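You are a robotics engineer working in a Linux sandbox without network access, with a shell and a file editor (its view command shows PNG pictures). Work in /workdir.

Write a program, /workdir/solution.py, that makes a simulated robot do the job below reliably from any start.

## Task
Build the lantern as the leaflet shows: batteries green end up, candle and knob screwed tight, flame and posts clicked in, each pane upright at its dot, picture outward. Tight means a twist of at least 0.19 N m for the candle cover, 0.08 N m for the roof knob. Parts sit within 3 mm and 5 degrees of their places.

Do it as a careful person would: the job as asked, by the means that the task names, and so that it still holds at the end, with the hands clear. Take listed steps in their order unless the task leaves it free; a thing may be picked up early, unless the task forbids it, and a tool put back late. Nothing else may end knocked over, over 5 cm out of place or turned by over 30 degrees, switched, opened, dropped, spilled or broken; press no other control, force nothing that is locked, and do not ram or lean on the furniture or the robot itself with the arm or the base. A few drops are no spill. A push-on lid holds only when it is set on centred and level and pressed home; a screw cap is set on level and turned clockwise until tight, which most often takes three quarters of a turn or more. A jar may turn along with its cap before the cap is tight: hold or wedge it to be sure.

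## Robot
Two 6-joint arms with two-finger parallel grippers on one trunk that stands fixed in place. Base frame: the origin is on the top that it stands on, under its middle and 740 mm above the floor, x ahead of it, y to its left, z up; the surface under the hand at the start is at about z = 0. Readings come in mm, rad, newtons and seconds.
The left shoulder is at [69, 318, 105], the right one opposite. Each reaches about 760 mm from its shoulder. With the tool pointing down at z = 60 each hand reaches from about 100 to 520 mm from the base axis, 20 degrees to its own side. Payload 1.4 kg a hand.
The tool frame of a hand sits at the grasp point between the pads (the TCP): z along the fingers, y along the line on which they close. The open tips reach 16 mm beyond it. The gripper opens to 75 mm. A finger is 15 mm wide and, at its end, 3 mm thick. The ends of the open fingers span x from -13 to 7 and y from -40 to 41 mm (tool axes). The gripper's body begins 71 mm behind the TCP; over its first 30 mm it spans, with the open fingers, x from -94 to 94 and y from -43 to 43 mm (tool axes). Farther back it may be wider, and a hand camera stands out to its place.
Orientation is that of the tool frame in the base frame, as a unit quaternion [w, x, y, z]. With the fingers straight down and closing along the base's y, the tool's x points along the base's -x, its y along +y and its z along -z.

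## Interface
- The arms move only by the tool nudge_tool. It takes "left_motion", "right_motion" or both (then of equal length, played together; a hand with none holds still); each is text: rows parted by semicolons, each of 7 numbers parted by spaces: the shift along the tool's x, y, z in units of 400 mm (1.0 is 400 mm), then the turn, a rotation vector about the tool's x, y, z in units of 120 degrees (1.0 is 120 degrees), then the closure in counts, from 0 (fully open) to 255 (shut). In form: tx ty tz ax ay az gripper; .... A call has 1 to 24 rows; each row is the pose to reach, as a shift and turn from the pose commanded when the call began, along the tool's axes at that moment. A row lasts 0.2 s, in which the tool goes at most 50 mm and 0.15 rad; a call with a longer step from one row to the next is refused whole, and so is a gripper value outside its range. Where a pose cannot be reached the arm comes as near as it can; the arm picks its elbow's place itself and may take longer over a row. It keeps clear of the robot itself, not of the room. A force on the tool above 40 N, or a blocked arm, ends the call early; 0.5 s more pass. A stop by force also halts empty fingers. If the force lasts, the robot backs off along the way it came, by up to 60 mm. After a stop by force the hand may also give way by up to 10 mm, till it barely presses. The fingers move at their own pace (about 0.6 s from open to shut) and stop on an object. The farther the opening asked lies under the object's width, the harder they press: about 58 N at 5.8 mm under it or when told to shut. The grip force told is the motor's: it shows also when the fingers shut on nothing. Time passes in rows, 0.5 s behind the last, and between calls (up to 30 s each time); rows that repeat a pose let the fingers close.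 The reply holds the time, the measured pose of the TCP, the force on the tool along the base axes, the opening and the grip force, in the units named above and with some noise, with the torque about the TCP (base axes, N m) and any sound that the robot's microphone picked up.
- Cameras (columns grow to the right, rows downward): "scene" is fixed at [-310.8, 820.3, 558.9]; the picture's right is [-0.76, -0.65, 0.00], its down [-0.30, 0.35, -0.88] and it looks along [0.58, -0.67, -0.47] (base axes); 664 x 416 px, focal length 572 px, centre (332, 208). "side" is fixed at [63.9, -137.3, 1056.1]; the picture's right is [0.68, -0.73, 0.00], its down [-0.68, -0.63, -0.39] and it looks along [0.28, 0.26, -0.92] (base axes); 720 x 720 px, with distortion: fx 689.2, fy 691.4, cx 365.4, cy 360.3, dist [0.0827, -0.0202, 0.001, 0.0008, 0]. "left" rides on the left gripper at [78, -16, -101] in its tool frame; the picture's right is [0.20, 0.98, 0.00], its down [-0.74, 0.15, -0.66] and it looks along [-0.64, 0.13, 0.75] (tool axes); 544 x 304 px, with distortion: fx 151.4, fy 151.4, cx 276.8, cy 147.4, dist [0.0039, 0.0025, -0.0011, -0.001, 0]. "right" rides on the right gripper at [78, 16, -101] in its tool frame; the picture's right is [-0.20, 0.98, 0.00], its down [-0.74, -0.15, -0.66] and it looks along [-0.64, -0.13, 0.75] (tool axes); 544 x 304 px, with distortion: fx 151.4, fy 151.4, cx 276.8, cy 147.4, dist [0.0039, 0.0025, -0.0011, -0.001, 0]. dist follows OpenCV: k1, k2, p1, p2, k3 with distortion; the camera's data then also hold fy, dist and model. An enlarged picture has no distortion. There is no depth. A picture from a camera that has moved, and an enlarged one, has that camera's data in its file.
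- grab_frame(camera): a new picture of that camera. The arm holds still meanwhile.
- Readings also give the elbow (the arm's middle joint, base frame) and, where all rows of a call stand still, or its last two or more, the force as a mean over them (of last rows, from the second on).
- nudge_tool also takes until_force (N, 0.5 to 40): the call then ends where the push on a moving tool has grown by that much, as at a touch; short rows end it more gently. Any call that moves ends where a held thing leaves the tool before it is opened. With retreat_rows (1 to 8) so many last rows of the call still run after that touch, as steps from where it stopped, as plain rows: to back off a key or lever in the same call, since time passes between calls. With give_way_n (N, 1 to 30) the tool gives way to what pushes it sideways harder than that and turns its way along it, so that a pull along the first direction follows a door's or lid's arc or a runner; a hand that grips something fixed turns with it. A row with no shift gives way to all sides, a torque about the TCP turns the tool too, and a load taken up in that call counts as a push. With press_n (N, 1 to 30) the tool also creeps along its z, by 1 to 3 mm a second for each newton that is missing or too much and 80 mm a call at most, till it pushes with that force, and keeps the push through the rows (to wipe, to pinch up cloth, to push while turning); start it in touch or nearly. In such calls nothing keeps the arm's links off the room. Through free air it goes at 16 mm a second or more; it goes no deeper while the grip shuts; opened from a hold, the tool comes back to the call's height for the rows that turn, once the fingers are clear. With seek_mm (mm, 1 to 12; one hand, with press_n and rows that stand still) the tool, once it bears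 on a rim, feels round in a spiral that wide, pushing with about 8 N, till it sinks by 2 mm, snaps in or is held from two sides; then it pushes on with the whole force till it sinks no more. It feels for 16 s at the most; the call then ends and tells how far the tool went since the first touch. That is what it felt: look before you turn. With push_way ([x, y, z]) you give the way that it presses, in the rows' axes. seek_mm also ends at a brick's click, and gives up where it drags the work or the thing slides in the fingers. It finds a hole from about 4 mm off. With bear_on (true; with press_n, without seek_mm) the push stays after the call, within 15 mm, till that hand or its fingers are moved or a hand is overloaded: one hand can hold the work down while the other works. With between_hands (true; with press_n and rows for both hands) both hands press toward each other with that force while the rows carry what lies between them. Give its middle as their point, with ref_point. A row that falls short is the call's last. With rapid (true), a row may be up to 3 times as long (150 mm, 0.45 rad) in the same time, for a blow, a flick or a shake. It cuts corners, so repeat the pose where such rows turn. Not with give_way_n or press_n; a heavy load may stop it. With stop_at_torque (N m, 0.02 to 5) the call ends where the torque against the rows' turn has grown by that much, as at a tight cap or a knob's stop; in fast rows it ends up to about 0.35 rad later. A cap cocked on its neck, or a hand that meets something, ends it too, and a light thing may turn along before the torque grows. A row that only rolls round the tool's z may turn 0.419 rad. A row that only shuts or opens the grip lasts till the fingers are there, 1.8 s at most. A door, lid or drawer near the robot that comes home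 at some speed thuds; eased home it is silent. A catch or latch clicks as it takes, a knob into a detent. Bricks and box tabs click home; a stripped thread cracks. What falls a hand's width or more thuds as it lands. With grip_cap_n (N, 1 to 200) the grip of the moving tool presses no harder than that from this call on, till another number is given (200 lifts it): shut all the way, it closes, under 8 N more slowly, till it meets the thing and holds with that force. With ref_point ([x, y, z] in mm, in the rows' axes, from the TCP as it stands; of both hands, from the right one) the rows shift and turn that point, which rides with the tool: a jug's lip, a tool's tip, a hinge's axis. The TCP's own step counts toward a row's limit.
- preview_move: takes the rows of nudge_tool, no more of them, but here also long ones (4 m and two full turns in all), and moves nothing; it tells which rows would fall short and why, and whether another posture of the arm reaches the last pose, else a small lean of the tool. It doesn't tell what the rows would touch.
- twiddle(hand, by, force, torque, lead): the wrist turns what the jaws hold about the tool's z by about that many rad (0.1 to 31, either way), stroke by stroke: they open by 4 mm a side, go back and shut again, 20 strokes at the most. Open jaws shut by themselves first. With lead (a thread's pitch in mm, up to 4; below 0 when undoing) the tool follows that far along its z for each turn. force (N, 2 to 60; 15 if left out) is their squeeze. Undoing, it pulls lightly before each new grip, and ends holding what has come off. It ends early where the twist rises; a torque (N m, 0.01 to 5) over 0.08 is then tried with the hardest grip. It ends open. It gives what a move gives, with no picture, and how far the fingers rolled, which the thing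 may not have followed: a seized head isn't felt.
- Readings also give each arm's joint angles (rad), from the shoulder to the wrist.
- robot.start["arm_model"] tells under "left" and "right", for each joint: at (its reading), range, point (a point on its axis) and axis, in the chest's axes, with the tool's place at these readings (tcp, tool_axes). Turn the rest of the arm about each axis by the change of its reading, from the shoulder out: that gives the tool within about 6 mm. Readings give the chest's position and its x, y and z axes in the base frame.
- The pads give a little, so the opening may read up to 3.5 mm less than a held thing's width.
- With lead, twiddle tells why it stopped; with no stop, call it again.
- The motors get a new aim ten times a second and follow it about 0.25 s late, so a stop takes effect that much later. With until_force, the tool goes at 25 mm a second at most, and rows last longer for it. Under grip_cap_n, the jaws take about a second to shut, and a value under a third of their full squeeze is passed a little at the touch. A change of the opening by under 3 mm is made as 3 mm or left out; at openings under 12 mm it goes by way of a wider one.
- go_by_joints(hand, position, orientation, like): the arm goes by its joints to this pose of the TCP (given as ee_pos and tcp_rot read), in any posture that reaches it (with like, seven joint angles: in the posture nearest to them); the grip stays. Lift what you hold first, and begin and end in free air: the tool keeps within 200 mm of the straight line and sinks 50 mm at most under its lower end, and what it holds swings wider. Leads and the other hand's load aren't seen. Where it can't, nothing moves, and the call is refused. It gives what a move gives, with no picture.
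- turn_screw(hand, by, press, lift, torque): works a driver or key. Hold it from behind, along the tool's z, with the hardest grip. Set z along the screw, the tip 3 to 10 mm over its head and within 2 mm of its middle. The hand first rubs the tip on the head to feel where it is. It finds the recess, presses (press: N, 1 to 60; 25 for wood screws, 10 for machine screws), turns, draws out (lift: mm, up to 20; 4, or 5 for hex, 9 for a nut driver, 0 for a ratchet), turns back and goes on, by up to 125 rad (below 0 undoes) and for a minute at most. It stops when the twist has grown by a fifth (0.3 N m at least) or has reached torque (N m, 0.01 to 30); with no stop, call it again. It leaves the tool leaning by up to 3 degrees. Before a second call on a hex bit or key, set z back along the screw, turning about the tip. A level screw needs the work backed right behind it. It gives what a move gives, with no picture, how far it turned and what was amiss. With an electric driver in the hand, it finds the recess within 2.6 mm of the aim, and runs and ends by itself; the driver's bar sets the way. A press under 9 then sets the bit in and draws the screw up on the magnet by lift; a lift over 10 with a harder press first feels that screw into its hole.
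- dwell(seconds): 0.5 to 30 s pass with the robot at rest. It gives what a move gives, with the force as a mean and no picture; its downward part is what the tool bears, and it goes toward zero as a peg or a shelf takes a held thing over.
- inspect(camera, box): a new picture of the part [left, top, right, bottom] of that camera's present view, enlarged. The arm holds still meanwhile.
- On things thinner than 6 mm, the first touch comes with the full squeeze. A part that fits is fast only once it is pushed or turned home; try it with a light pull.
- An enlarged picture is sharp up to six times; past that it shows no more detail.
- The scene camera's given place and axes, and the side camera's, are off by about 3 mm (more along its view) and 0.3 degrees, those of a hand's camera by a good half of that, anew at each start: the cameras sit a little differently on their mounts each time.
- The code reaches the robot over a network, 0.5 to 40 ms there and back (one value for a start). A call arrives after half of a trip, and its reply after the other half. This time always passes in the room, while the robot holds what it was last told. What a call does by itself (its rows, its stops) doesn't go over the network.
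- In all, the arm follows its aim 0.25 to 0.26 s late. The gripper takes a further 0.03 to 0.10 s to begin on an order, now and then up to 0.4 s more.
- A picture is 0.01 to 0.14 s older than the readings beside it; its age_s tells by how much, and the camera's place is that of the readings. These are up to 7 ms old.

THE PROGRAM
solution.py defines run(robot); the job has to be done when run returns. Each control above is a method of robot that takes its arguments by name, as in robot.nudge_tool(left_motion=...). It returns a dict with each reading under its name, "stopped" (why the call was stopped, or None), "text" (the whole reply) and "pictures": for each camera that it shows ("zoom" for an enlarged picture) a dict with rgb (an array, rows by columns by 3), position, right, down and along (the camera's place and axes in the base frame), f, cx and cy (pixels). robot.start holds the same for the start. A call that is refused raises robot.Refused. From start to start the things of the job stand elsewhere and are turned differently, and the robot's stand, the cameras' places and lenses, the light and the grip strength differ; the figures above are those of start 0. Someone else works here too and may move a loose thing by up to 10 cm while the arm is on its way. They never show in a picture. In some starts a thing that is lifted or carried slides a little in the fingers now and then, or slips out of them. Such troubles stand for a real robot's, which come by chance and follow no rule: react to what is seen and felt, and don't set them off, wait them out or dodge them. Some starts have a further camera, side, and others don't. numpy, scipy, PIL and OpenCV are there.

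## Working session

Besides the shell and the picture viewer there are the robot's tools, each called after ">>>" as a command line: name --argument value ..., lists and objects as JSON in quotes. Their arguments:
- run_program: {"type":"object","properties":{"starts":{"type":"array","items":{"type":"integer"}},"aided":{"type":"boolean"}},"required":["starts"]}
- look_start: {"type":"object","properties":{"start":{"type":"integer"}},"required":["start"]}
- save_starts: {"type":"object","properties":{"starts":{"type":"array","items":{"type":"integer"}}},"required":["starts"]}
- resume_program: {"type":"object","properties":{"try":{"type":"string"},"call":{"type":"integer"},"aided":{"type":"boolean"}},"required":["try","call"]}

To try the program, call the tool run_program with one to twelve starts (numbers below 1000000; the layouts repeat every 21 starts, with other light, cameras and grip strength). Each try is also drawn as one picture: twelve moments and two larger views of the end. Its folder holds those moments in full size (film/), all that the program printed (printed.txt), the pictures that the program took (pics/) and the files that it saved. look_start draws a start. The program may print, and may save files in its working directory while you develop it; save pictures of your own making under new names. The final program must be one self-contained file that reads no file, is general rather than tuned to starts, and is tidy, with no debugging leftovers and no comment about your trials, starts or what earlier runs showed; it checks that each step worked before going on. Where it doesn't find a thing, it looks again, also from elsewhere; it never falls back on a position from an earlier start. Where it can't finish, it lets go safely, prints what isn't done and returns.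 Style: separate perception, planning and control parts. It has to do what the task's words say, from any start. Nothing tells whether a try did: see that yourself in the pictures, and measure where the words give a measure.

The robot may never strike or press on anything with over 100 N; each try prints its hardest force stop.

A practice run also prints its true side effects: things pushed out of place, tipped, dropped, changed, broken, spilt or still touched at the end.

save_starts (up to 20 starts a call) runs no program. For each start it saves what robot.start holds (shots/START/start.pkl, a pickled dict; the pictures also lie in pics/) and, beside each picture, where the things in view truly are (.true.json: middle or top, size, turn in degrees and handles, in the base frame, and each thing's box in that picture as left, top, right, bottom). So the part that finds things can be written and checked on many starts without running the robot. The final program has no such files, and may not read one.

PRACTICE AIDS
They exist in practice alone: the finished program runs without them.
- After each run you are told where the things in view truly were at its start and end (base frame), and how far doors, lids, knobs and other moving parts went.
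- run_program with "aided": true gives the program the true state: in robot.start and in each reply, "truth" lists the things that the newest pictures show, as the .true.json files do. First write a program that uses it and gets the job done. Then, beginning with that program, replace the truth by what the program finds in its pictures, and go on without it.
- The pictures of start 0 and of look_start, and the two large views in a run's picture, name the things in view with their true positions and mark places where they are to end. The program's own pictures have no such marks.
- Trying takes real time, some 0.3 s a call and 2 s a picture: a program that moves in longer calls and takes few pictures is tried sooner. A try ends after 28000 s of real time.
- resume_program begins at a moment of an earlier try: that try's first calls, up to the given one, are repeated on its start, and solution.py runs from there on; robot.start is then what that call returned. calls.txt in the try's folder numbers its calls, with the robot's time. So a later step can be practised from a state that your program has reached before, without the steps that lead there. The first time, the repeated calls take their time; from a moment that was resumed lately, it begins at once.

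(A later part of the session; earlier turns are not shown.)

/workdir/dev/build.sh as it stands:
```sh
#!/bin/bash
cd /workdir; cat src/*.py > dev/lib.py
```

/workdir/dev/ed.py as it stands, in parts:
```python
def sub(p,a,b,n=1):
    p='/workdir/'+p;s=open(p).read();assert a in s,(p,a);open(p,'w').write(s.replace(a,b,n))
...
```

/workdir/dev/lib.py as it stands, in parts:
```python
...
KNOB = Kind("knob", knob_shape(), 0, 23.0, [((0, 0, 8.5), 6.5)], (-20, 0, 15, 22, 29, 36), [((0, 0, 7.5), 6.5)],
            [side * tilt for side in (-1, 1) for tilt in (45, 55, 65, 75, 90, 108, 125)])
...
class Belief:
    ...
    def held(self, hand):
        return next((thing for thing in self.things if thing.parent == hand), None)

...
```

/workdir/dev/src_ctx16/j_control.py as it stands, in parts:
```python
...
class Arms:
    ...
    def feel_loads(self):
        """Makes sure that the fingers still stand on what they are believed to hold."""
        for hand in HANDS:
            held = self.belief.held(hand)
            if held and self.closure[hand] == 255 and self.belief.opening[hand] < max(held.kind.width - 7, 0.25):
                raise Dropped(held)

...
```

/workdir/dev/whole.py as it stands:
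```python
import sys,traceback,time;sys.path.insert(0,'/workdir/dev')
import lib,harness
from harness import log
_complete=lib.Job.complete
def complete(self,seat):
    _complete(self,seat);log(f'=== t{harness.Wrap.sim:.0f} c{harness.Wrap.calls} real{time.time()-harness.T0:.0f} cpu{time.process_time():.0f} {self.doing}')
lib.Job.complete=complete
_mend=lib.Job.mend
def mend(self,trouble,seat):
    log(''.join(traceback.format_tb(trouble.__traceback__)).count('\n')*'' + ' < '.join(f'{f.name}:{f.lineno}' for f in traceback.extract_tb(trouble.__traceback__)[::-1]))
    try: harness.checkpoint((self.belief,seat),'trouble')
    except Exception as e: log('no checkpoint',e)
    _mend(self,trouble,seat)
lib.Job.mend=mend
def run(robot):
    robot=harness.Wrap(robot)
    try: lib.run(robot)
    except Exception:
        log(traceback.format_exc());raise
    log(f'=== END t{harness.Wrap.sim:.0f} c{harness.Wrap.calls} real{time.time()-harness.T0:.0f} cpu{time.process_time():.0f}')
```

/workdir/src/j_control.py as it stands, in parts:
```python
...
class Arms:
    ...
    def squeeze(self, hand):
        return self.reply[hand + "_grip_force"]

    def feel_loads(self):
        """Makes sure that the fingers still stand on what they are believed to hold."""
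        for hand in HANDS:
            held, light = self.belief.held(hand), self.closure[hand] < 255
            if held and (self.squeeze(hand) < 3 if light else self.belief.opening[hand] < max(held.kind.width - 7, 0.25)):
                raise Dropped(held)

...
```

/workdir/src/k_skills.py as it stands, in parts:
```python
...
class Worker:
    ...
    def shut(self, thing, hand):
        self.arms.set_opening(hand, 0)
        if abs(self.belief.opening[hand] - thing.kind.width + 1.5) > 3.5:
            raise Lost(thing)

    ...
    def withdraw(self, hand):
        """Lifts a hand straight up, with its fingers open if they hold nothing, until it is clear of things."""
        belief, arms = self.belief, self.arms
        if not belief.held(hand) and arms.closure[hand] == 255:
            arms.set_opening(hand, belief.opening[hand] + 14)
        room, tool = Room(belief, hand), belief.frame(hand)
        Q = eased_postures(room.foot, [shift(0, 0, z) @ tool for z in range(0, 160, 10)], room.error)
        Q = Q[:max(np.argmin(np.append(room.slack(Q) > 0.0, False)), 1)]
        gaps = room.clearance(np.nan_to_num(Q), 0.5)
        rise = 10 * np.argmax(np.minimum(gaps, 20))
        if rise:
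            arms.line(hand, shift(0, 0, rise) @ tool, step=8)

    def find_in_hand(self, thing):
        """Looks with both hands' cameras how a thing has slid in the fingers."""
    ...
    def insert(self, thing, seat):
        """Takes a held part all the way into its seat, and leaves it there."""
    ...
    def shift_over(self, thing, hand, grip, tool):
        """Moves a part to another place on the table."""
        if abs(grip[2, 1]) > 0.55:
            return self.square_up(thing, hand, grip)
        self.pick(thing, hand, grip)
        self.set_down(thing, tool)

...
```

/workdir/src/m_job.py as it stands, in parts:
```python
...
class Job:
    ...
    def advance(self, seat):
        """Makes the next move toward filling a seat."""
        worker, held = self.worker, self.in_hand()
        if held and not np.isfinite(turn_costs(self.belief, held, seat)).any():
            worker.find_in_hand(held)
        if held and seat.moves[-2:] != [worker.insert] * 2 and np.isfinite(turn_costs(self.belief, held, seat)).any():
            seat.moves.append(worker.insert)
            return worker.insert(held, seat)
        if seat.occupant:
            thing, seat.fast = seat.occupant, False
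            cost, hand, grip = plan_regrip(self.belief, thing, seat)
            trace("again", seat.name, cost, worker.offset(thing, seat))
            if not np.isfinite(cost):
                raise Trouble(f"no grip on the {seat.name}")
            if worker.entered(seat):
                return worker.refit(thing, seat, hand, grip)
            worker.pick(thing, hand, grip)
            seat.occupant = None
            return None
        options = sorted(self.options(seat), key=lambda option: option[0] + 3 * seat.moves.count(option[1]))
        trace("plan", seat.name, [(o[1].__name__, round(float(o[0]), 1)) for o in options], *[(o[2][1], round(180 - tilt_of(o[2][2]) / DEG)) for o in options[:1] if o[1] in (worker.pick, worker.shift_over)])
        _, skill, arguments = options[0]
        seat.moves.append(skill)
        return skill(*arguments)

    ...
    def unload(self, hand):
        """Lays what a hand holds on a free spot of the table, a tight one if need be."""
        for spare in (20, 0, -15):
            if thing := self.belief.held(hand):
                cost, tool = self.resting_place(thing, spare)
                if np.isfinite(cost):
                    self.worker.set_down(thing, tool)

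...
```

>>> run_program --starts '[300,301,302,303,306,308]'

```text
start 300: the program ran to its end; ended at 264 s after 439 calls; force stops 0; side effects: none; picture: runs/070_start300/film.png
truly, at the start (base frame, mm): lantern base middle [316.0, 129.0, 19.0], turned -119.0 degrees; battery middle [488.0, 60.0, 25.0], turned 119.0 degrees; battery middle [184.0, 237.0, 25.0], turned 97.0 degrees; battery middle [431.0, -5.0, 25.0], turned -165.0 degrees; giraffe pane middle [303.0, 338.0, 60.0], turned -96.0 degrees; fish pane middle [399.0, 448.0, 60.0], turned -96.0 degrees; flower pane middle [320.0, 457.0, 60.0], turned -96.0 degrees; butterfly pane middle [381.0, 330.0, 59.0], turned -96.0 degrees; top frame middle [443.0, -167.0, 22.0], turned -105.0 degrees; lantern roof middle [496.0, 177.0, 35.0], turned 0.0 degrees; candle cover middle [293.0, -247.0, 31.0], turned -27.0 degrees; flame tip middle [164.0, 69.0, 6.0], turned 146.0 degrees; lantern post middle [471.0, 457.0, 71.0], turned -87.0 degrees; lantern post middle [474.0, 405.0, 71.0], turned -87.0 degrees; lantern post middle [476.0, 353.0, 71.0], turned -87.0 degrees; lantern post middle [479.0, 302.0, 71.0], turned -87.0 degrees
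truly, at the end (base frame, mm): lantern base middle [316.0, 129.0, 19.0], turned -119.0 degrees; battery middle [488.0, 60.0, 25.0], turned 119.0 degrees; battery middle [184.0, 237.0, 25.0], turned 97.0 degrees; battery middle [431.0, -5.0, 25.0], turned -165.0 degrees; giraffe pane middle [303.0, 338.0, 60.0], turned -96.0 degrees; fish pane middle [399.0, 448.0, 59.0], turned -96.0 degrees; flower pane middle [320.0, 457.0, 59.0], turned -96.0 degrees; butterfly pane middle [381.0, 330.0, 59.0], turned -96.0 degrees; top frame middle [443.0, -167.0, 22.0], turned -105.0 degrees; lantern roof middle [496.0, 177.0, 35.0], turned 0.0 degrees; candle cover middle [293.0, -247.0, 31.0], turned -27.0 degrees; flame tip middle [164.0, 69.0, 6.0], turned 146.0 degrees; lantern post middle [471.0, 457.0, 71.0], turned -87.0 degrees; lantern post middle [474.0, 405.0, 71.0], turned -87.0 degrees; lantern post middle [476.0, 353.0, 71.0], turned -87.0 degrees; lantern post middle [479.0, 302.0, 71.0], turned -87.0 degrees

start 301: the program ran to its end; ended at 355 s after 528 calls; force stops 0; side effects: none; picture: runs/070_start301/film.png
truly, at the start (base frame, mm): lantern base middle [308.0, 174.0, 19.0], turned -94.0 degrees; battery middle [296.0, -211.0, 25.0], turned -179.0 degrees; battery middle [347.0, -24.0, 25.0], turned 177.0 degrees; battery middle [179.0, -92.0, 25.0], turned -75.0 degrees; giraffe pane middle [298.0, 388.0, 60.0], turned -100.0 degrees; fish pane middle [402.0, 491.0, 60.0], turned -100.0 degrees; flower pane middle [324.0, 505.0, 60.0], turned -100.0 degrees; butterfly pane middle [381.0, 373.0, 60.0], turned -100.0 degrees; top frame middle [454.0, -51.0, 22.0], turned -82.0 degrees; lantern roof middle [467.0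, 152.0, 35.0], turned 93.0 degrees; candle cover middle [172.0, 204.0, 31.0], turned 91.0 degrees; flame tip middle [186.0, 30.0, 6.0], turned -24.0 degrees; lantern post middle [484.0, 512.0, 71.0], turned -87.0 degrees; lantern post middle [487.0, 460.0, 71.0], turned -87.0 degrees; lantern post middle [490.0, 408.0, 71.0], turned -87.0 degrees; lantern post middle [493.0, 356.0, 71.0], turned -87.0 degrees
truly, at the end (base frame, mm): lantern base middle [308.0, 174.0, 19.0], turned -94.0 degrees; battery middle [296.0, -211.0, 25.0], turned -179.0 degrees; battery middle [347.0, -24.0, 25.0], turned 177.0 degrees; battery middle [179.0, -92.0, 25.0], turned -75.0 degrees; giraffe pane middle [298.0, 388.0, 60.0], turned -100.0 degrees; fish pane middle [402.0, 491.0, 60.0], turned -100.0 degrees; flower pane middle [324.0, 505.0, 60.0], turned -100.0 degrees; butterfly pane middle [381.0, 373.0, 60.0], turned -100.0 degrees; top frame middle [454.0, -51.0, 22.0], turned -82.0 degrees; lantern roof middle [467.0, 152.0, 35.0], turned 93.0 degrees; candle cover middle [172.0, 204.0, 31.0], turned 91.0 degrees; flame tip middle [186.0, 30.0, 6.0], turned -24.0 degrees; lantern post middle [484.0, 512.0, 71.0], turned -87.0 degrees; lantern post middle [487.0, 460.0, 71.0], turned -87.0 degrees; lantern post middle [490.0, 408.0, 71.0], turned -87.0 degrees; lantern post middle [493.0, 356.0, 71.0], turned -87.0 degrees

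start 302: the program ran to its end; ended at 236 s after 418 calls; force stops 0; side effects: none; picture: runs/070_start302/film.png
truly, at the start (base frame, mm): lantern base middle [254.0, -158.0, 19.0], turned 43.0 degrees; battery middle [436.0, -323.0, 25.0], turned -76.0 degrees; battery middle [172.0, -376.0, 25.0], turned -107.0 degrees; battery middle [371.0, -369.0, 25.0], turned 154.0 degrees; giraffe pane middle [285.0, 37.0, 60.0], turned -100.0 degrees; fish pane middle [389.0, 140.0, 60.0], turned -100.0 degrees; flower pane middle [310.0, 154.0, 60.0], turned -100.0 degrees; butterfly pane middle [368.0, 22.0, 60.0], turned -100.0 degrees; top frame middle [472.0, -466.0, 22.0], turned -90.0 degrees; lantern roof middle [465.0, -170.0, 35.0], turned 15.0 degrees; candle cover middle [376.0, -309.0, 31.0], turned -82.0 degrees; flame tip middle [142.0, -315.0, 6.0], turned -166.0 degrees; lantern post middle [559.0, 171.0, 71.0], turned -111.0 degrees; lantern post middle [540.0, 122.0, 71.0], turned -111.0 degrees; lantern post middle [522.0, 73.0, 71.0], turned -111.0 degrees; lantern post middle [503.0, 25.0, 71.0], turned -111.0 degrees
truly, at the end (base frame, mm): lantern base middle [254.0, -158.0, 19.0], turned 43.0 degrees; battery middle [436.0, -323.0, 25.0], turned -76.0 degrees; battery middle [172.0, -376.0, 25.0], turned -107.0 degrees; battery middle [371.0, -369.0, 25.0], turned 154.0 degrees; giraffe pane middle [285.0, 37.0, 60.0], turned -100.0 degrees; fish pane middle [389.0, 140.0, 60.0], turned -100.0 degrees; flower pane middle [310.0, 154.0, 60.0], turned -100.0 degrees; butterfly pane middle [368.0, 22.0, 60.0], turned -100.0 degrees; top frame middle [472.0, -466.0, 22.0], turned -90.0 degrees; lantern roof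 middle [468.0, -169.0, 35.0], turned 18.0 degrees; candle cover middle [376.0, -309.0, 31.0], turned -82.0 degrees; flame tip middle [142.0, -315.0, 6.0], turned -166.0 degrees; lantern post middle [559.0, 171.0, 71.0], turned -111.0 degrees; lantern post middle [540.0, 122.0, 71.0], turned -111.0 degrees; lantern post middle [522.0, 73.0, 71.0], turned -111.0 degrees; lantern post middle [503.0, 25.0, 71.0], turned -111.0 degrees

start 303: the program ran to its end; ended at 427 s after 560 calls; force stops 0; side effects: none; picture: runs/070_start303/film.png
truly, at the start (base frame, mm): lantern base middle [195.0, -146.0, 19.0], turned 7.0 degrees; battery middle [333.0, -114.0, 25.0], turned -149.0 degrees; battery middle [321.0, -477.0, 25.0], turned 139.0 degrees; battery middle [328.0, -260.0, 25.0], turned -171.0 degrees; giraffe pane middle [275.0, 43.0, 60.0], turned -93.0 degrees; fish pane middle [366.0, 158.0, 60.0], turned -93.0 degrees; flower pane middle [286.0, 162.0, 60.0], turned -93.0 degrees; butterfly pane middle [359.0, 38.0, 60.0], turned -93.0 degrees; top frame middle [480.0, -454.0, 22.0], turned -81.0 degrees; lantern roof middle [449.0, -252.0, 35.0], turned -102.0 degrees; candle cover middle [252.0, -571.0, 31.0], turned 47.0 degrees; flame tip middle [361.0, -541.0, 6.0], turned -10.0 degrees; lantern post middle [520.0, 148.0, 71.0], turned -96.0 degrees; lantern post middle [514.0, 96.0, 71.0], turned -96.0 degrees; lantern post middle [509.0, 45.0, 71.0], turned -96.0 degrees; lantern post middle [503.0, -7.0, 71.0], turned -96.0 degrees
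truly, at the end (base frame, mm): lantern base middle [195.0, -146.0, 19.0], turned 7.0 degrees; battery middle [333.0, -114.0, 25.0], turned -149.0 degrees; battery middle [321.0, -477.0, 25.0], turned 139.0 degrees; battery middle [328.0, -260.0, 25.0], turned -171.0 degrees; giraffe pane middle [275.0, 43.0, 60.0], turned -93.0 degrees; fish pane middle [366.0, 158.0, 60.0], turned -93.0 degrees; flower pane middle [286.0, 162.0, 60.0], turned -93.0 degrees; butterfly pane middle [359.0, 38.0, 60.0], turned -93.0 degrees; top frame middle [480.0, -454.0, 22.0], turned -81.0 degrees; lantern roof middle [449.0, -252.0, 35.0], turned -102.0 degrees; candle cover middle [255.0, -582.0, 31.0], turned 38.0 degrees; flame tip middle [361.0, -541.0, 6.0], turned -10.0 degrees; lantern post middle [520.0, 148.0, 71.0], turned -96.0 degrees; lantern post middle [514.0, 96.0, 71.0], turned -96.0 degrees; lantern post middle [509.0, 45.0, 71.0], turned -96.0 degrees; lantern post middle [503.0, -7.0, 71.0], turned -96.0 degrees

start 306: the program ran to its end; ended at 359 s after 519 calls; force stops 0; side effects: none; picture: runs/070_start306/film.png
truly, at the start (base frame, mm): lantern base middle [230.0, 118.0, 19.0], turned 176.0 degrees; battery middle [337.0, -151.0, 25.0], turned 71.0 degrees; battery middle [467.0, 160.0, 25.0], turned 2.0 degrees; battery middle [166.0, -34.0, 25.0], turned 24.0 degrees; giraffe pane middle [193.0, 290.0, 60.0], turned -88.0 degrees; fish pane middle [274.0, 413.0, 60.0], turned -88.0 degrees; flower pane middle [194.0, 410.0, 60.0], turned -88.0 degrees; butterfly pane middle [278.0, 293.0, 60.0], turned -88.0 degrees; top frame middle [447.0, -187.0, 22.0], turned -60.0 degrees; lantern roof middle [479.0,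 55.0, 35.0], turned -90.0 degrees; candle cover middle [125.0, -103.0, 31.0], turned 8.0 degrees; flame tip middle [367.0, 43.0, 6.0], turned -156.0 degrees; lantern post middle [409.0, 507.0, 71.0], turned -89.0 degrees; lantern post middle [410.0, 455.0, 71.0], turned -89.0 degrees; lantern post middle [410.0, 403.0, 71.0], turned -89.0 degrees; lantern post middle [411.0, 359.0, 72.0], turned -89.0 degrees
truly, at the end (base frame, mm): lantern base middle [231.0, 118.0, 19.0], turned 176.0 degrees; battery middle [337.0, -151.0, 25.0], turned 71.0 degrees; battery middle [467.0, 160.0, 25.0], turned 2.0 degrees; battery middle [166.0, -34.0, 25.0], turned 24.0 degrees; giraffe pane middle [193.0, 290.0, 60.0], turned -88.0 degrees; fish pane middle [274.0, 413.0, 60.0], turned -88.0 degrees; flower pane middle [194.0, 410.0, 59.0], turned -88.0 degrees; butterfly pane middle [278.0, 293.0, 60.0], turned -88.0 degrees; top frame middle [447.0, -187.0, 22.0], turned -60.0 degrees; lantern roof middle [479.0, 55.0, 35.0], turned -91.0 degrees; candle cover middle [125.0, -103.0, 31.0], turned 8.0 degrees; flame tip middle [367.0, 43.0, 6.0], turned -156.0 degrees; lantern post middle [409.0, 507.0, 71.0], turned -89.0 degrees; lantern post middle [410.0, 455.0, 71.0], turned -89.0 degrees; lantern post middle [410.0, 403.0, 71.0], turned -89.0 degrees; lantern post middle [411.0, 359.0, 72.0], turned -89.0 degrees

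start 308: the program ran to its end; ended at 529 s after 863 calls; force stops 0; side effects: none; picture: runs/070_start308/film.png
truly, at the start (base frame, mm): lantern base middle [225.0, 174.0, 19.0], turned -84.0 degrees; battery middle [452.0, 305.0, 25.0], turned 111.0 degrees; battery middle [75.0, -156.0, 25.0], turned 177.0 degrees; battery middle [56.0, 146.0, 25.0], turned -65.0 degrees; giraffe pane middle [193.0, 347.0, 60.0], turned -84.0 degrees; fish pane middle [264.0, 475.0, 60.0], turned -84.0 degrees; flower pane middle [185.0, 466.0, 60.0], turned -84.0 degrees; butterfly pane middle [277.0, 356.0, 60.0], turned -84.0 degrees; top frame middle [399.0, -128.0, 22.0], turned -76.0 degrees; lantern roof middle [417.0, 162.0, 35.0], turned 80.0 degrees; candle cover middle [320.0, 20.0, 31.0], turned -75.0 degrees; flame tip middle [146.0, -86.0, 6.0], turned 56.0 degrees; lantern post middle [364.0, 510.0, 71.0], turned -85.0 degrees; lantern post middle [369.0, 459.0, 71.0], turned -85.0 degrees; lantern post middle [373.0, 407.0, 71.0], turned -85.0 degrees; lantern post middle [377.0, 355.0, 71.0], turned -85.0 degrees
truly, at the end (base frame, mm): lantern base middle [225.0, 174.0, 19.0], turned -84.0 degrees; battery middle [452.0, 305.0, 25.0], turned 111.0 degrees; battery middle [75.0, -156.0, 25.0], turned 177.0 degrees; battery middle [56.0, 146.0, 25.0], turned -65.0 degrees; giraffe pane middle [193.0, 347.0, 60.0], turned -84.0 degrees; fish pane middle [264.0, 475.0, 60.0], turned -84.0 degrees; flower pane middle [185.0, 466.0, 60.0], turned -84.0 degrees; butterfly pane middle [277.0, 356.0, 60.0], turned -84.0 degrees; top frame middle [399.0, -128.0, 22.0], turned -76.0 degrees; lantern roof middle [424.0, 223.0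, 35.0], turned 81.0 degrees; candle cover middle [320.0, 20.0, 31.0], turned -75.0 degrees; flame tip middle [146.0, -86.0, 6.0], turned 56.0 degrees; lantern post middle [364.0, 510.0, 71.0], turned -85.0 degrees; lantern post middle [369.0, 459.0, 71.0], turned -85.0 degrees; lantern post middle [373.0, 407.0, 71.0], turned -85.0 degrees; lantern post middle [377.0, 355.0, 71.0], turned -85.0 degrees
```

```bash
cd /workdir && for s in 300 301 302 303 306 308; do echo "== $s"; grep -h "TEST\|Traceback\|Error" runs/070_start$s/log.txt | cut -c1-150; done
```

```text
== 300
TEST plan knob 1.4645040743099802 left
TEST picked knob share 0.8 tries 1
TEST FORCED drop knob [173.88 162.52  81.4 ]
TEST found knob [-23.14 151.83  10.9 ] tilt 90 calls 139
TEST stopover 9.679343766776844 90
TEST grip [ 0.79  0.26 -0.55]
TEST plan knob 1.3460936861134232 left
TEST picked knob share 0.8275862068965517 tries 2
TEST FORCED drop knob [245.88 237.52 102.09]
TEST found knob [244.67 236.76  11.35] tilt 0 calls 20
TEST plan knob 1.2540252922002137 left
TEST picked knob share 0.8666666666666667 tries 1
TEST FORCED drop knob [170.88 153.52  46.18]
TEST found knob [170.4  154.3   11.35] tilt 0 calls 31
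TEST plan knob 1.2546030326657442 left
TEST picked knob share 0.9310344827586207 tries 1
TEST FORCED drop knob [200.88 159.52  47.99]
TEST found knob [328.   262.17  11.35] tilt 0 calls 30
TEST plan knob 1.9522137338070222 left
TEST picked knob share 0.8620689655172413 tries 1
== 301
TEST stopover 14.870535282136474 90
TEST grip [ 0.61  0.67 -0.43]
TEST unload
TEST stopover 5.330522677708601 90
TEST grip [-0.97 -0.   -0.26]
TEST plan knob 1.3081669731042047 right
TEST picked knob share 0.7931034482758621 tries 3
TEST FORCED drop knob [ 258.41 -169.88   56.68]
TEST found knob [ 307.05 -131.27   10.9 ] tilt 90 calls 80
TEST stopover 13.324373266801027 90
TEST grip [ 0.71 -0.5  -0.5 ]
TEST trouble Lost('the knob is not where it was expected')
TEST stopover 14.03110831665892 90
TEST grip [ 0.53 -0.67 -0.53]
TEST unload
TEST stopover 5.390596714900293 91
TEST grip [ 0.71  0.   -0.71]
TEST plan knob 1.3383291529948367 left
TEST picked knob share 0.9310344827586207 tries 4
TEST FORCED drop knob [180.41 -19.88  60.86]
TEST FAIL find Trouble('the knob is not to be found')
== 302
TEST plan knob 1.2540267894483728 right
TEST picked knob share 0.896551724137931 tries 1
TEST FORCED drop knob [ 338.11 -240.67  100.59]
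TEST found knob [ 361.49 -169.75   10.9 ] tilt 90 calls 33
TEST stopover 11.779279497605705 90
TEST grip [ 0.71 -0.5  -0.5 ]
TEST trouble Lost('the knob is not where it was expected')
TEST stopover 13.78409958242081 90
TEST grip [ 0.71 -0.5  -0.5 ]
TEST trouble Lost('the knob is not where it was expected')
TEST stopover 13.782584120081687 90
TEST grip [ 0.79 -0.26 -0.55]
TEST plan knob 1.3171283984141502 right
TEST picked knob share 0.896551724137931 tries 4
TEST FORCED drop knob [ 179.11 -438.67   65.47]
TEST found knob [ 209.24 -615.54   10.9 ] tilt 90 calls 41
TEST stopover inf 90
TEST trouble Stranded('the knob cannot be brought to its seat from where it is')
TEST stopover inf 90
TEST trouble Stranded('the knob cannot be brought to its seat from where it is')
TEST stopover inf 90
TEST trouble Stranded('the knob cannot be brought to its seat from where it is')
TEST stopover inf 90
TEST trouble Stranded('the knob cannot be brought to its seat from where it is')
TEST stopover inf 90
TEST trouble Stranded('the knob cannot be brought to its seat from where it is')
TEST FAIL pick knob
== 303
TEST plan knob 1.2562962946516716 right
TEST picked knob share 0.8214285714285714 tries 1
TEST FORCED drop knob [ 317.22 -182.26   98.03]
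TEST found knob [ 308.1  -166.01   10.9 ] tilt 90 calls 53
TEST stopover 5.769955058596964 90
TEST grip [-0.97  0.   -0.26]
TEST plan knob 1.4668146641768627 right
TEST picked knob share 0.8275862068965517 tries 2
TEST FORCED drop knob [ 170.22 -359.26   67.05]
TEST found knob [ 149.26 -417.96   10.9 ] tilt 90 calls 22
TEST stopover 6.467300797918831 90
TEST grip [ 0.82  0.   -0.57]
TEST plan knob 1.338333640284078 right
TEST picked knob share 0.8333333333333334 tries 2
TEST FORCED drop knob [ 179.22 -440.26   89.18]
TEST found knob [ 264.99 -542.21   10.9 ] tilt 90 calls 31
TEST stopover 25.658359427487966 90
TEST grip [ 0.  1. -0.]
TEST trouble Lost('the knob is not where it was expected')
TEST stopover 27.54542746846013 90
TEST grip [ 0.  1. -0.]
TEST trouble Lost('the knob is not where it was expected')
TEST stopover 29.541785534199803 90
TEST grip [ 0.  1. -0.]
TEST trouble Lost('the knob is not where it was expected')
TEST stopover 31.612363489487436 90
TEST grip [ 0.  1. -0.]
TEST trouble Lost('the knob is not where it was expected')
TEST stopover 28.55674678383739 90
TEST grip [ 0.  1. -0.]
TEST unload
TEST stopover 5.570017833478503 89
TEST grip [-0.97 -0.   -0.26]
TEST plan knob 1.4908798650344393 right
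TEST picked knob share 0.9655172413793104 tries 7
TEST FORCED drop knob [ 458.22 -122.26   70.73]
TEST found knob [553.91 -89.72  10.9 ] tilt 90 calls 32
TEST stopover 14.916969857727029 90
TEST grip [-0.82 -0.    0.57]
TEST stopover 5.971177345439321 89
TEST grip [ 0.71  0.   -0.71]
TEST plan knob 1.4156239414426344 left
TEST picked knob share 0.9310344827586207 tries 3
== 306
TEST plan knob 1.8273571367779575 right
TEST picked knob share 0.9333333333333333 tries 1
TEST FORCED drop knob [ 337.74 -100.17  108.04]
TEST found knob [ 208.61 -107.52   10.9 ] tilt 90 calls 75
TEST stopover 6.402043397800635 90
TEST grip [ 0.82 -0.   -0.57]
TEST plan knob 1.471223025356623 right
TEST picked knob share 0.9310344827586207 tries 2
TEST FORCED drop knob [142.74  10.83 106.4 ]
TEST found knob [135.13  43.92  11.35] tilt 0 calls 44
TEST plan knob 1.2729491529348766 left
TEST picked knob share 0.8620689655172413 tries 1
TEST FORCED drop knob [361.74 106.83  53.51]
TEST found knob [306.92 231.72  10.9 ] tilt 90 calls 75
TEST stopover 13.154593831601357 90
TEST grip [ 1.  0. -0.]
TEST trouble Lost('the knob is not where it was expected')
TEST stopover 14.97334144130125 90
TEST grip [ 0.95 -0.    0.31]
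TEST stopover 5.451085685103163 90
TEST grip [ 0.71  0.   -0.71]
TEST plan knob 1.3360784940308486 right
TEST picked knob share 0.8333333333333334 tries 4
TEST FORCED drop knob [400.74 -82.17  52.07]
TEST found knob [431.69 -32.35  10.9 ] tilt 90 calls 22
TEST stopover 10.59428216391259 90
TEST grip [-0.93  0.26 -0.25]
TEST plan knob 1.9481009701835637 right
TEST picked knob share 0.9310344827586207 tries 2
== 308
TEST plan knob 1.2546223614705514 right
TEST picked knob share 0.8928571428571429 tries 1
TEST FORCED drop knob [287.19 -62.39  71.01]
TEST found knob [360.79 -54.35  10.95] tilt 123 calls 42
TEST stopover 23.634680379330177 123
TEST grip [ 0.45 -0.82  0.36]
TEST trouble Lost('the knob is not where it was expected')
TEST stopover 20.582509149203545 90
TEST grip [ 0.17 -0.98 -0.12]
TEST trouble Lost('the knob is not where it was expected')
TEST stopover 22.579919172241766 90
TEST grip [ 0.17 -0.98 -0.12]
TEST trouble Lost('the knob is not where it was expected')
TEST stopover 24.56822541040487 90
TEST grip [ 0.17 -0.98 -0.12]
TEST trouble Lost('the knob is not where it was expected')
TEST stopover 26.59109680601706 90
TEST grip [ 0.17 -0.98 -0.12]
TEST trouble Lost('the knob is not where it was expected')
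TEST stopover 27.061357174903574 90
TEST grip [ 0.  1. -0.]
TEST unload
TEST stopover 6.683036735716102 93
TEST grip [ 0.82  0.   -0.57]
TEST plan knob 1.313004821011323 right
TEST picked knob share 0.8928571428571429 tries 8
TEST FORCED drop knob [287.19 -62.39  56.8 ]
TEST found knob [274.69 -47.96  10.9 ] tilt 90 calls 22
TEST stopover 5.88893900738005 90
TEST grip [ 0.71  0.   -0.71]
TEST plan knob 1.3040428871775875 left
TEST picked knob share 1.0 tries 2
TEST FORCED drop knob [122.19 -20.39  86.16]
TEST found knob [126.57 -20.99  11.35] tilt 0 calls 45
TEST plan knob 1.2539877159660382 left
TEST picked knob share 0.8275862068965517 tries 1
TEST FORCED drop knob [398.19  51.61  89.01]
TEST found knob [ 590.37 -240.19   10.95] tilt 123 calls 85
TEST stopover inf 123
TEST trouble Stranded('the knob cannot be brought to its seat from where it is')
TEST stopover inf 123
TEST trouble Stranded('the knob cannot be brought to its seat from where it is')
TEST stopover inf 123
TEST trouble Stranded('the knob cannot be brought to its seat from where it is')
TEST stopover inf 123
TEST trouble Stranded('the knob cannot be brought to its seat from where it is')
TEST stopover inf 123
TEST trouble Stranded('the knob cannot be brought to its seat from where it is')
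TEST FAIL pick knob
```

```bash
cd /workdir && for s in 301 302 303 306 308; do echo "== $s"; grep -h -B7 -A1 "TEST trouble Lost" runs/070_start$s/log.txt | cut -c1-165 | head -30; done
```

```text
== 301
  v0264_030 right f602 knob:0.87 n [39] chi 1.4
  c265 t187.3 nudge_tool right rows2  pos [309.7, -140.4, 26.0] F [0.3, -0.6, 1.2] M [-0.07, 0.05, 0.03] w 40.5 0.1  
  v0266_031 right f606 knob:0.81 n [36] chi 0.4
  c267 t188.5 nudge_tool right rows3  pos [309.6, -140.8, 15.1] F [0.0, -0.4, 1.2] M [-0.02, 0.05, 0.02] w 40.5 0.1  
  v0268_032 right f613 knob:0.86 n [35] chi 0.1
     miss [-0.5 -0.2  0.2]
  c269 t189.4 nudge_tool right rows1  pos [309.4, -141.0, 15.2] F [0.4, -0.9, -0.5] M [0.05, 0.01, 0.01] w 25.8 54.8  
TEST trouble Lost('the knob is not where it was expected')
shut:2565 < grasp:2560 < pick:2585 < shift_over:2800 < take:13
== 302
  v0171_014 right f620 knob:0.83 n [24] chi 0.1
  c172 t102.2 nudge_tool right rows2  pos [361.7, -163.8, 37.0] F [-0.3, -0.7, 1.7] M [-0.03, 0.07, -0.03] w 40.3 0.0  
  v0173_015 right f620 knob:0.76 n [21] chi 0.1
  c174 t103.4 nudge_tool right rows3  pos [361.2, -163.3, 25.9] F [0.9, 1.2, 1.7] M [-0.05, 0.07, -0.01] w 40.3 0.1  
  v0175_016 right f629 knob:0.83 n [18] chi 0.4
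     miss [ 0.4  0.2 -0.2]
  c176 t104.4 nudge_tool right rows1  pos [361.2, -163.2, 24.7] F [-0.5, 0.2, 0.2] M [0.02, -0.05, 0.0] w 25.7 57.3  
TEST trouble Lost('the knob is not where it was expected')
shut:2565 < grasp:2560 < pick:2585 < shift_over:2800 < take:13
--
  v0215_018 right f620 knob:0.83 n [23] chi 0.1
  c216 t125.3 nudge_tool right rows2  pos [360.8, -164.6, 35.4] F [-3.8, -3.3, -2.2] M [0.09, -0.08, 0.0] w 39.9 0.0  
  v0217_019 right f629 knob:0.90 n [20] chi 0.2
  c218 t126.5 nudge_tool right rows3  pos [363.4, -163.8, 27.3] F [1.5, 0.0, 0.7] M [-0.03, 0.02, -0.01] w 39.9 0.0  
  v0219_020 right f620 knob:0.83 n [18] chi 0.3
     miss [-1.9  0.5 -0.2]
  c220 t127.6 nudge_tool right rows1  pos [364.9, -163.0, 27.5] F [0.4, 0.4, 0.1] M [0.0, 0.01, 0.01] w 25.4 58.6  
TEST trouble Lost('the knob is not where it was expected')
shut:2565 < grasp:2560 < pick:2585 < shift_over:2800 < take:13
== 303
     sight flame 0.91 47 [ 376.65 -545.01    5.44]
     sight knob 0.91 21 [ 274.83 -547.86   10.83]
TEST found knob [ 264.99 -542.21   10.9 ] tilt 90 calls 31
TEST stopover 25.658359427487966 90
TEST grip [ 0.  1. -0.]
  c309 t213.3 nudge_tool right rows24  pos [272.2, -542.2, 66.7] F [-1.6, 2.1, -0.4] M [0.0, -0.06, -0.05] w 40.5 0.1  
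  c310 t214.0 nudge_tool right rows1  pos [271.0, -541.6, 61.3] F [-3.7, 2.9, -0.3] M [-0.02, -0.04, -0.03] w 40.5 0.0  
TEST trouble Lost('the knob is not where it was expected')
check:2459 < straddle:2543 < square_up:2787 < shift_over:2799 < take:13
--
     sight candle cover 0.05 91 [ 250.67 -571.76   -0.13]
     sight bar 0.84 16 [ 261.31 -385.27    0.23]
     sight flame 0.92 47 [ 376.68 -545.08    5.37]
     sight knob 0.96 32 [ 274.82 -547.51   10.86]
TEST stopover 27.54542746846013 90
TEST grip [ 0.  1. -0.]
  c334 t229.7 nudge_tool right rows13  pos [267.4, -543.6, 61.4] F [0.2, 1.2, -0.2] M [0.0, 0.01, -0.03] w 40.5 0.1  
TEST trouble Lost('the knob is not where it was expected')
check:2459 < straddle:2543 < square_up:2787 < shift_over:2799 < take:13
--
     sight top frame 0.86 136 [ 479.62 -454.15   17.96]
     sight candle cover 0.05 91 [ 250.66 -571.74   -0.13]
     sight flame 0.89 47 [ 376.66 -545.09    5.34]
     sight knob 0.88 36 [ 274.91 -547.51   10.9 ]
TEST stopover 29.541785534199803 90
TEST grip [ 0.  1. -0.]
  c358 t245.2 nudge_tool right rows12  pos [266.8, -543.2, 60.4] F [-1.1, 2.0, -0.3] M [-0.03, 0.0, 0.0] w 40.5 0.0  
TEST trouble Lost('the knob is not where it was expected')
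check:2459 < straddle:2543 < square_up:2787 < shift_over:2799 < take:13
--
== 306
     sight battery 0.75 55 [ 335.08 -153.03   -0.31]
     sight flame 0.79 47 [348.38  32.23   5.25]
     sight knob 0.73 45 [313.32 222.34  10.46]
TEST found knob [306.92 231.72  10.9 ] tilt 90 calls 75
TEST stopover 13.154593831601357 90
TEST grip [ 1.  0. -0.]
  c378 t232.6 nudge_tool left rows12  pos [315.6, 229.3, 61.8] F [4.8, -1.8, 0.5] M [0.02, 0.07, -0.07] w 40.5 0.0  
TEST trouble Lost('the knob is not where it was expected')
check:2459 < straddle:2543 < grasp:2559 < pick:2585 < shift_over:2800 < take:13
== 308
     sight knob 0.73 24 [371.49 -53.57  14.14]
TEST found knob [360.79 -54.35  10.95] tilt 123 calls 42
TEST stopover 23.634680379330177 123
TEST grip [ 0.45 -0.82  0.36]
  c177 t104.8 nudge_tool right rows20  pos [252.2, -295.7, 321.9] F [-0.1, -1.5, 1.5] M [-0.04, 0.09, 0.08] w 32.7 0.0  
  c178 t108.3 nudge_tool left rows15  pos [354.2, -44.4, 58.1] F [-0.5, 1.0, 1.6] M [0.06, 0.05, 0.05] w 41.0 0.0  
  v0179_013 left f644  n [0] chi 0.0
TEST trouble Lost('the knob is not where it was expected')
check:2459 < straddle:2543 < square_up:2787 < shift_over:2799 < take:13
--
     sight flame 0.6 40 [161.56 -67.23   5.85]
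     sight bar 0.62 54 [218.16 -32.99   0.01]
     sight knob 0.62 45 [369.39 -53.74  12.  ]
TEST stopover 20.582509149203545 90
TEST grip [ 0.17 -0.98 -0.12]
  c214 t131.4 nudge_tool right rows18  pos [252.7, -296.2, 322.9] F [0.5, 1.0, -0.6] M [0.02, -0.03, -0.02] w 32.7 0.2  
  c215 t134.8 nudge_tool left rows14  pos [352.9, -45.2, 54.7] F [-1.8, 1.8, -1.0] M [0.04, -0.02, 0.02] w 41.0 0.1  
TEST trouble Lost('the knob is not where it was expected')
check:2459 < straddle:2543 < square_up:2787 < shift_over:2799 < take:13
--
     sight flame 0.61 41 [161.55 -67.24   5.81]
     sight bar 0.68 54 [218.23 -32.92   0.04]
     sight knob 0.71 44 [370.03 -53.66  11.69]
TEST stopover 22.579919172241766 90
TEST grip [ 0.17 -0.98 -0.12]
  c250 t155.4 nudge_tool right rows18  pos [252.6, -295.5, 323.9] F [1.0, 0.2, 3.0] M [0.03, 0.0, -0.04] w 32.7 0.1  
  c251 t158.7 nudge_tool left rows14  pos [352.7, -44.6, 54.4] F [-0.9, 0.4, 0.3] M [0.06, 0.06, 0.04] w 41.0 0.1  
TEST trouble Lost('the knob is not where it was expected')
check:2459 < straddle:2543 < square_up:2787 < shift_over:2799 < take:13
--
```

```bash
cd /workdir && grep -n "sight roof\|TEST" runs/070_start308/log.txt | awk '/sight roof/{k=int($5$6$7/10); if($4<0.5||NR%6==0)print; next}{print}' | cut -c1-110 | head -70
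```

```text
195:     sight roof 0.84 48 [422.18 167.38   0.18]
203:TEST plan knob 1.2546223614705514 right
217:TEST picked knob share 0.8928571428571429 tries 1
219:TEST FORCED drop knob [287.19 -62.39  71.01]
261:     sight roof 0.86 86 [422.73 167.48   0.25]
293:TEST found knob [360.79 -54.35  10.95] tilt 123 calls 42
294:TEST stopover 23.634680379330177 123
295:TEST grip [ 0.45 -0.82  0.36]
299:TEST trouble Lost('the knob is not where it was expected')
309:     sight roof 0.76 84 [422.99 167.32   0.26]
322:     sight roof 0.44 50 [423.   167.34   0.26]
337:     sight roof 0.27 26 [423.08 167.26   0.25]
341:TEST stopover 20.582509149203545 90
342:TEST grip [ 0.17 -0.98 -0.12]
345:TEST trouble Lost('the knob is not where it was expected')
354:     sight roof 0.71 74 [423.04 167.2    0.25]
374:     sight roof 0.41 26 [423.06 167.21   0.26]
378:TEST stopover 22.579919172241766 90
379:TEST grip [ 0.17 -0.98 -0.12]
382:TEST trouble Lost('the knob is not where it was expected')
404:TEST stopover 24.56822541040487 90
405:TEST grip [ 0.17 -0.98 -0.12]
408:TEST trouble Lost('the knob is not where it was expected')
437:     sight roof 0.38 26 [423.03 167.14   0.24]
441:TEST stopover 26.59109680601706 90
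442:TEST grip [ 0.17 -0.98 -0.12]
445:TEST trouble Lost('the knob is not where it was expected')
467:TEST stopover 27.061357174903574 90
468:TEST grip [ 0.  1. -0.]
487:TEST unload
497:TEST stopover 6.683036735716102 93
498:TEST grip [ 0.82  0.   -0.57]
520:TEST plan knob 1.313004821011323 right
534:TEST picked knob share 0.8928571428571429 tries 8
536:TEST FORCED drop knob [287.19 -62.39  56.8 ]
565:TEST found knob [274.69 -47.96  10.9 ] tilt 90 calls 22
566:TEST stopover 5.88893900738005 90
567:TEST grip [ 0.71  0.   -0.71]
589:TEST plan knob 1.3040428871775875 left
603:TEST picked knob share 1.0 tries 2
606:TEST FORCED drop knob [122.19 -20.39  86.16]
619:     sight roof 0.57 77 [422.64 166.42   0.26]
633:     sight roof 0.47 17 [422.64 166.4    0.26]
665:TEST found knob [126.57 -20.99  11.35] tilt 0 calls 45
666:TEST plan knob 1.2539877159660382 left
681:TEST picked knob share 0.8275862068965517 tries 1
683:TEST FORCED drop knob [398.19  51.61  89.01]
693:     sight roof 0.01 71 [422.57 166.43   0.27]
706:     sight roof 0.06 52 [422.57 166.4    0.27]
718:     sight roof 0.04 86 [422.56 166.39   0.27]
737:     sight roof 0.24 50 [422.56 166.39   0.27]
752:     sight roof 0.13 33 [422.58 166.42   0.27]
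766:     sight roof 0.11 33 [422.59 166.43   0.27]
780:     sight roof 0.03 53 [422.58 166.41   0.27]
794:     sight roof 0.05 86 [422.58 166.4    0.27]
814:     sight roof 0.22 50 [422.57 166.41   0.27]
822:TEST found knob [ 590.37 -240.19   10.95] tilt 123 calls 85
823:TEST stopover inf 123
824:TEST trouble Stranded('the knob cannot be brought to its seat from where it is')
856:TEST stopover inf 123
857:TEST trouble Stranded('the knob cannot be brought to its seat from where it is')
878:     sight roof 0.13 55 [422.6  166.41   0.27]
885:     sight roof 0.22 42 [422.6  166.41   0.27]
904:TEST stopover inf 123
905:TEST trouble Stranded('the knob cannot be brought to its seat from where it is')
918:     sight roof 0.08 58 [422.6  166.4    0.27]
948:TEST stopover inf 123
949:TEST trouble Stranded('the knob cannot be brought to its seat from where it is')
962:TEST stopover inf 123
963:TEST trouble Stranded('the knob cannot be brought to its seat from where it is')
```

```bash
cd /workdir && sed -n 634,693p runs/070_start308/log.txt | grep "^  c\|TEST" | cut -c1-140; awk '/FORCED drop knob \[180/{f=1} f' runs/070_start301/log.txt | grep "knob" | head -40; python - <<'E'
import sys;sys.path.insert(0,'dev')
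from ed import sub
sub('src/k_skills.py','if abs(grip[2, 1]) > 0.55:','if abs(grip[2, 1]) > (0.4 if thing.kind is KNOB else 0.55):')
sub('src/j_control.py','''    def feel_loads(self):''','''    def gentle(self, hand):
        """Whether the fingers have been told less than to shut."""
        return self.closure[hand] < 255

    def feel_loads(self):''')
sub('src/j_control.py','''            held, light = self.belief.held(hand), self.closure[hand] < 255
            if held and (self.squeeze(hand) < 3 if light else''','''            held = self.belief.held(hand)
            if held and (self.squeeze(hand) < 3 if self.gentle(hand) else''')
sub('src/k_skills.py','not belief.held(hand) and arms.closure[hand] == 255','not belief.held(hand) and not arms.gentle(hand)')
sub('src/m_job.py','''            worker.find_in_hand(held)
        if held and seat.moves''','''            worker.find_in_hand(held)
        if held and self.arms.gentle(held.parent):
            return self.unload(held.parent)
        if held and seat.moves''')
E
dev/build.sh
```

```text
  c475 t343.1 nudge_tool left rows1  pos [252.0, 294.5, 315.6] F [-0.1, -0.9, 0.0] M [-0.04, 0.03, 0.01] w 32.9 0.1  
  c476 t345.9 nudge_tool right rows11  pos [70.0, 117.9, 171.8] F [-4.1, -5.2, 0.4] M [-0.13, -0.02, -0.05] w 32.7 0.0  
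  c486 t347.5 nudge_tool left rows1  pos [252.0, 294.5, 315.6] F [1.0, 0.4, -0.8] M [0.01, 0.04, 0.03] w 32.9 0.1  
  c487 t353.2 nudge_tool right rows24  pos [252.1, -37.0, 146.1] F [3.1, 1.7, 2.2] M [-0.02, 0.03, 0.03] w 32.7 0.0  
  c488 t354.7 nudge_tool right rows5  pos [273.4, -61.0, 146.5] F [0.8, 2.0, 1.0] M [-0.01, 0.07, -0.03] w 32.7 0.1  
TEST found knob [126.57 -20.99  11.35] tilt 0 calls 45
TEST plan knob 1.2539877159660382 left
  c498 t359.8 nudge_tool right rows16  pos [254.1, -295.0, 324.0] F [-1.0, 2.3, 0.5] M [0.0, 0.0, -0.07] w 32.7 0.1  
  c499 t363.1 nudge_tool left rows14  pos [125.4, -12.8, 61.4] F [-0.6, 2.2, 1.2] M [0.0, -0.07, 0.0] w 40.9 0.0  
  c501 t363.9 nudge_tool left rows1  pos [124.6, -11.7, 51.9] F [-0.6, 4.2, 0.2] M [-0.01, 0.02, 0.0] w 40.9 0.0  
  c503 t364.9 nudge_tool left rows2  pos [124.1, -12.8, 35.9] F [-0.3, -0.3, 1.5] M [0.04, -0.03, -0.01] w 40.9 0.0  
  c505 t366.1 nudge_tool left rows3  pos [123.3, -11.6, 25.6] F [0.3, 0.1, 1.4] M [0.06, 0.01, -0.03] w 40.9 0.1  
  c507 t367.0 nudge_tool left rows1  pos [123.1, -11.3, 24.8] F [0.5, 0.5, 0.3] M [0.03, -0.03, -0.03] w 22.4 53.9  
  c508 t368.6 nudge_tool left rows5  pos [124.3, -10.4, 60.5] F [-0.4, 0.3, -1.4] M [0.0, 0.02, 0.0] w 22.4 54.4  
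TEST picked knob share 0.8275862068965517 tries 1
  c511 t371.3 nudge_tool left rows10  pos [390.2, 59.5, 109.9] F [1.7, -3.4, 1.3] M [0.06, 0.0, 0.06] w 22.4 53.6  
TEST FORCED drop knob [398.19  51.61  89.01]
  c512 t372.2 nudge_tool left rows1  pos [390.5, 58.9, 110.1] F [-1.5, 0.5, -0.3] M [0.0, 0.02, 0.01] w 32.5 0.1  
  c513 t373.1 nudge_tool right rows1  pos [254.1, -295.2, 324.0] F [0.9, 0.2, -0.2] M [-0.01, -0.05, -0.01] w 32.7 0.1  
  c514 t374.8 nudge_tool left rows6  pos [358.1, 116.2, 128.9] F [1.9, 0.1, 0.1] M [0.04, 0.05, -0.03] w 32.5 0.2  
TEST FORCED drop knob [180.41 -19.88  60.86]
     hunch knob 0.61 [433.62 727.77  10.9 ]
     hunch knob 0.51 [427.38 712.77  10.9 ]
     hunch knob 0.42 [291. 715.   6.]
     sight knob 0.82 18 [433.97 740.75   8.16]
     sight knob 0.35 44 [433.89 740.68   8.15]
     sight knob 0.27 43 [433.89 740.68   8.15]
     hunch knob 0.4 [247.99 690.55  17.16]
     hunch knob 0.38 [268.38 549.45  10.9 ]
     hunch knob 0.38 [289.71 721.36  10.9 ]
     hunch knob 0.6 [384.73 421.19  25.89]
     hunch knob 0.6 [377.39 385.25  25.89]
     hunch knob 0.58 [398.45 437.67  10.9 ]
     hunch knob 0.53 [291.   725.55   6.  ]
     hunch knob 0.47 [433.38 748.78  10.9 ]
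     hunch knob 0.46 [288.   713.55   6.  ]
     hunch knob 0.4 [401.82 367.48  25.88]
     hunch knob 0.38 [256.65 701.13  17.16]
     hunch knob 0.38 [419.89 371.86  17.16]
TEST FAIL find Trouble('the knob is not to be found')
```

View /workdir/runs/070_start301/film.png

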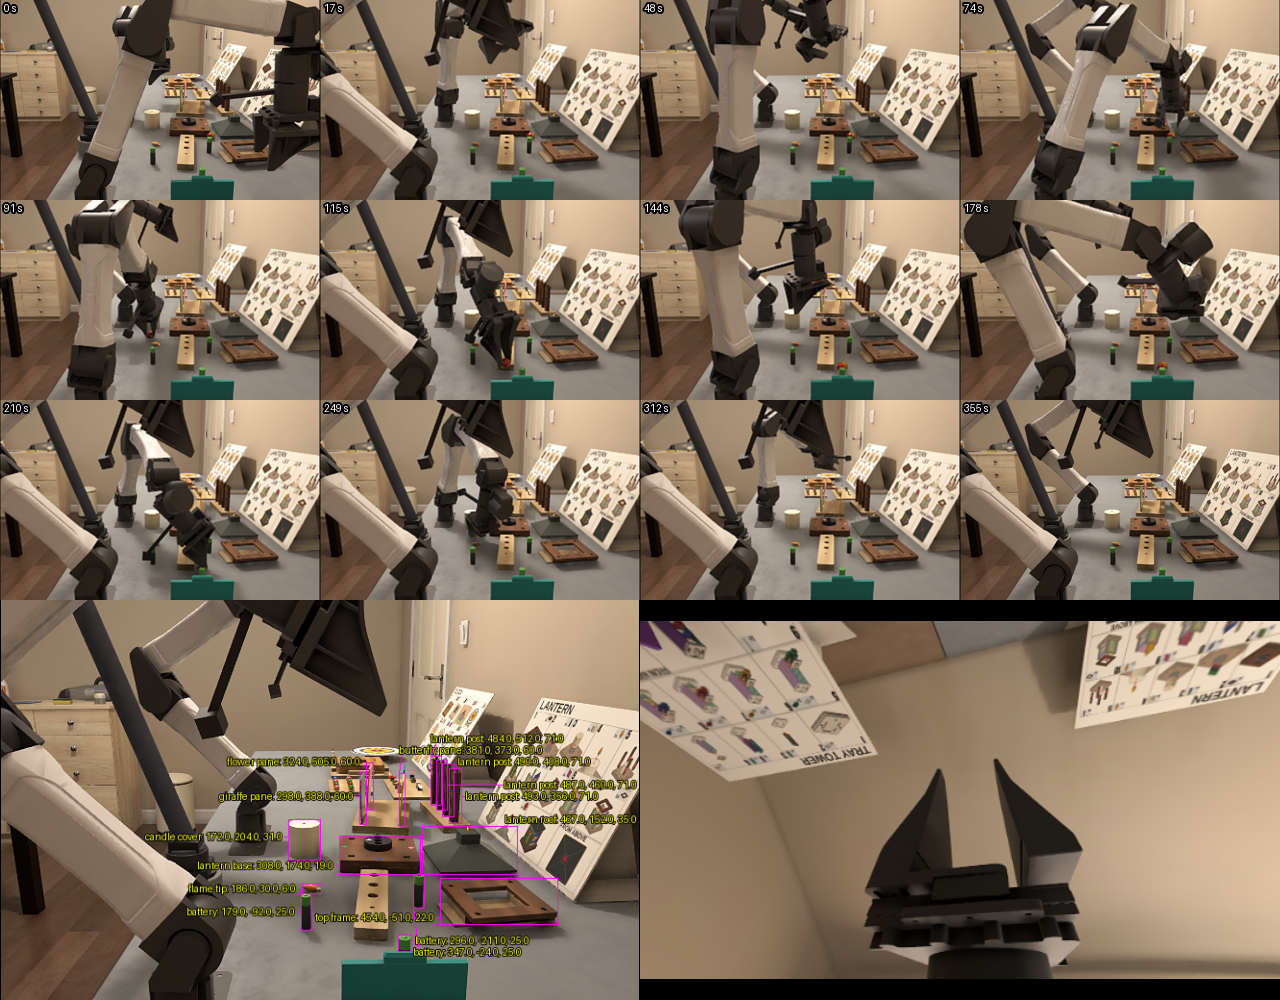

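```bash
cd /workdir && dev/build.sh && python dev/final.py && cp dev/final_solution.py solution.py && cp solution.py dev/final_071.py && wc solution.py && head -40 solution.py && grep -n "trace\|open(\|workdir\|truth" solution.py | head; python -c "import solution"
```

```text
unused global _ 191
unused global _ 192
3209 lines; longest 140 ; over 140: 0
  3208  20004 164122 solution.py
"""Builds the lantern kit with a two-armed robot.

Parts of this file: geometry, models of the parts and of the robot, perception,
planning, control, and the job itself.  Lengths are in mm and angles in rad;
a pose is a 4 x 4 matrix.
"""
import contextlib
import itertools
import math

import cv2
import numpy as np
from scipy.ndimage import distance_transform_edt
from scipy.sparse.csgraph import dijkstra
from scipy.spatial import ConvexHull
from scipy.spatial.distance import cdist
from scipy.spatial.transform import Rotation

# ============================================================================
# Geometry
# ============================================================================

DEG = math.pi / 180
UP = np.array([0.0, 0.0, 1.0])


def vec(*values):
    return np.array(values, float)


def unit(v):
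    v = np.asarray(v, float)
    return v / (np.linalg.norm(v, axis=-1, keepdims=True) + 1e-12)


def norm(v):
    return float(np.linalg.norm(v))


def wrap(angle, period=2 * math.pi):
795:            if not self._trace():
810:    def _trace(self):
812:        self.traces = [Trace(view, shape, T, *hide) for (view, shape), T, hide in zip(self.sights, places, screens)]
813:        self.live = [k for k, t in enumerate(self.traces) if t.count >= 3]
819:            columns.append(np.concatenate([self.traces[k].moved(moved[k]) for k in self.live]) * 1e3)
824:        traces = [self.traces[k] for k in self.live]
825:        for trace in traces:
826:            trace.search(reach)
827:        self.found = np.vstack([t.found for t in traces])
828:        self.merit = np.vstack([t.merit for t in traces])
```

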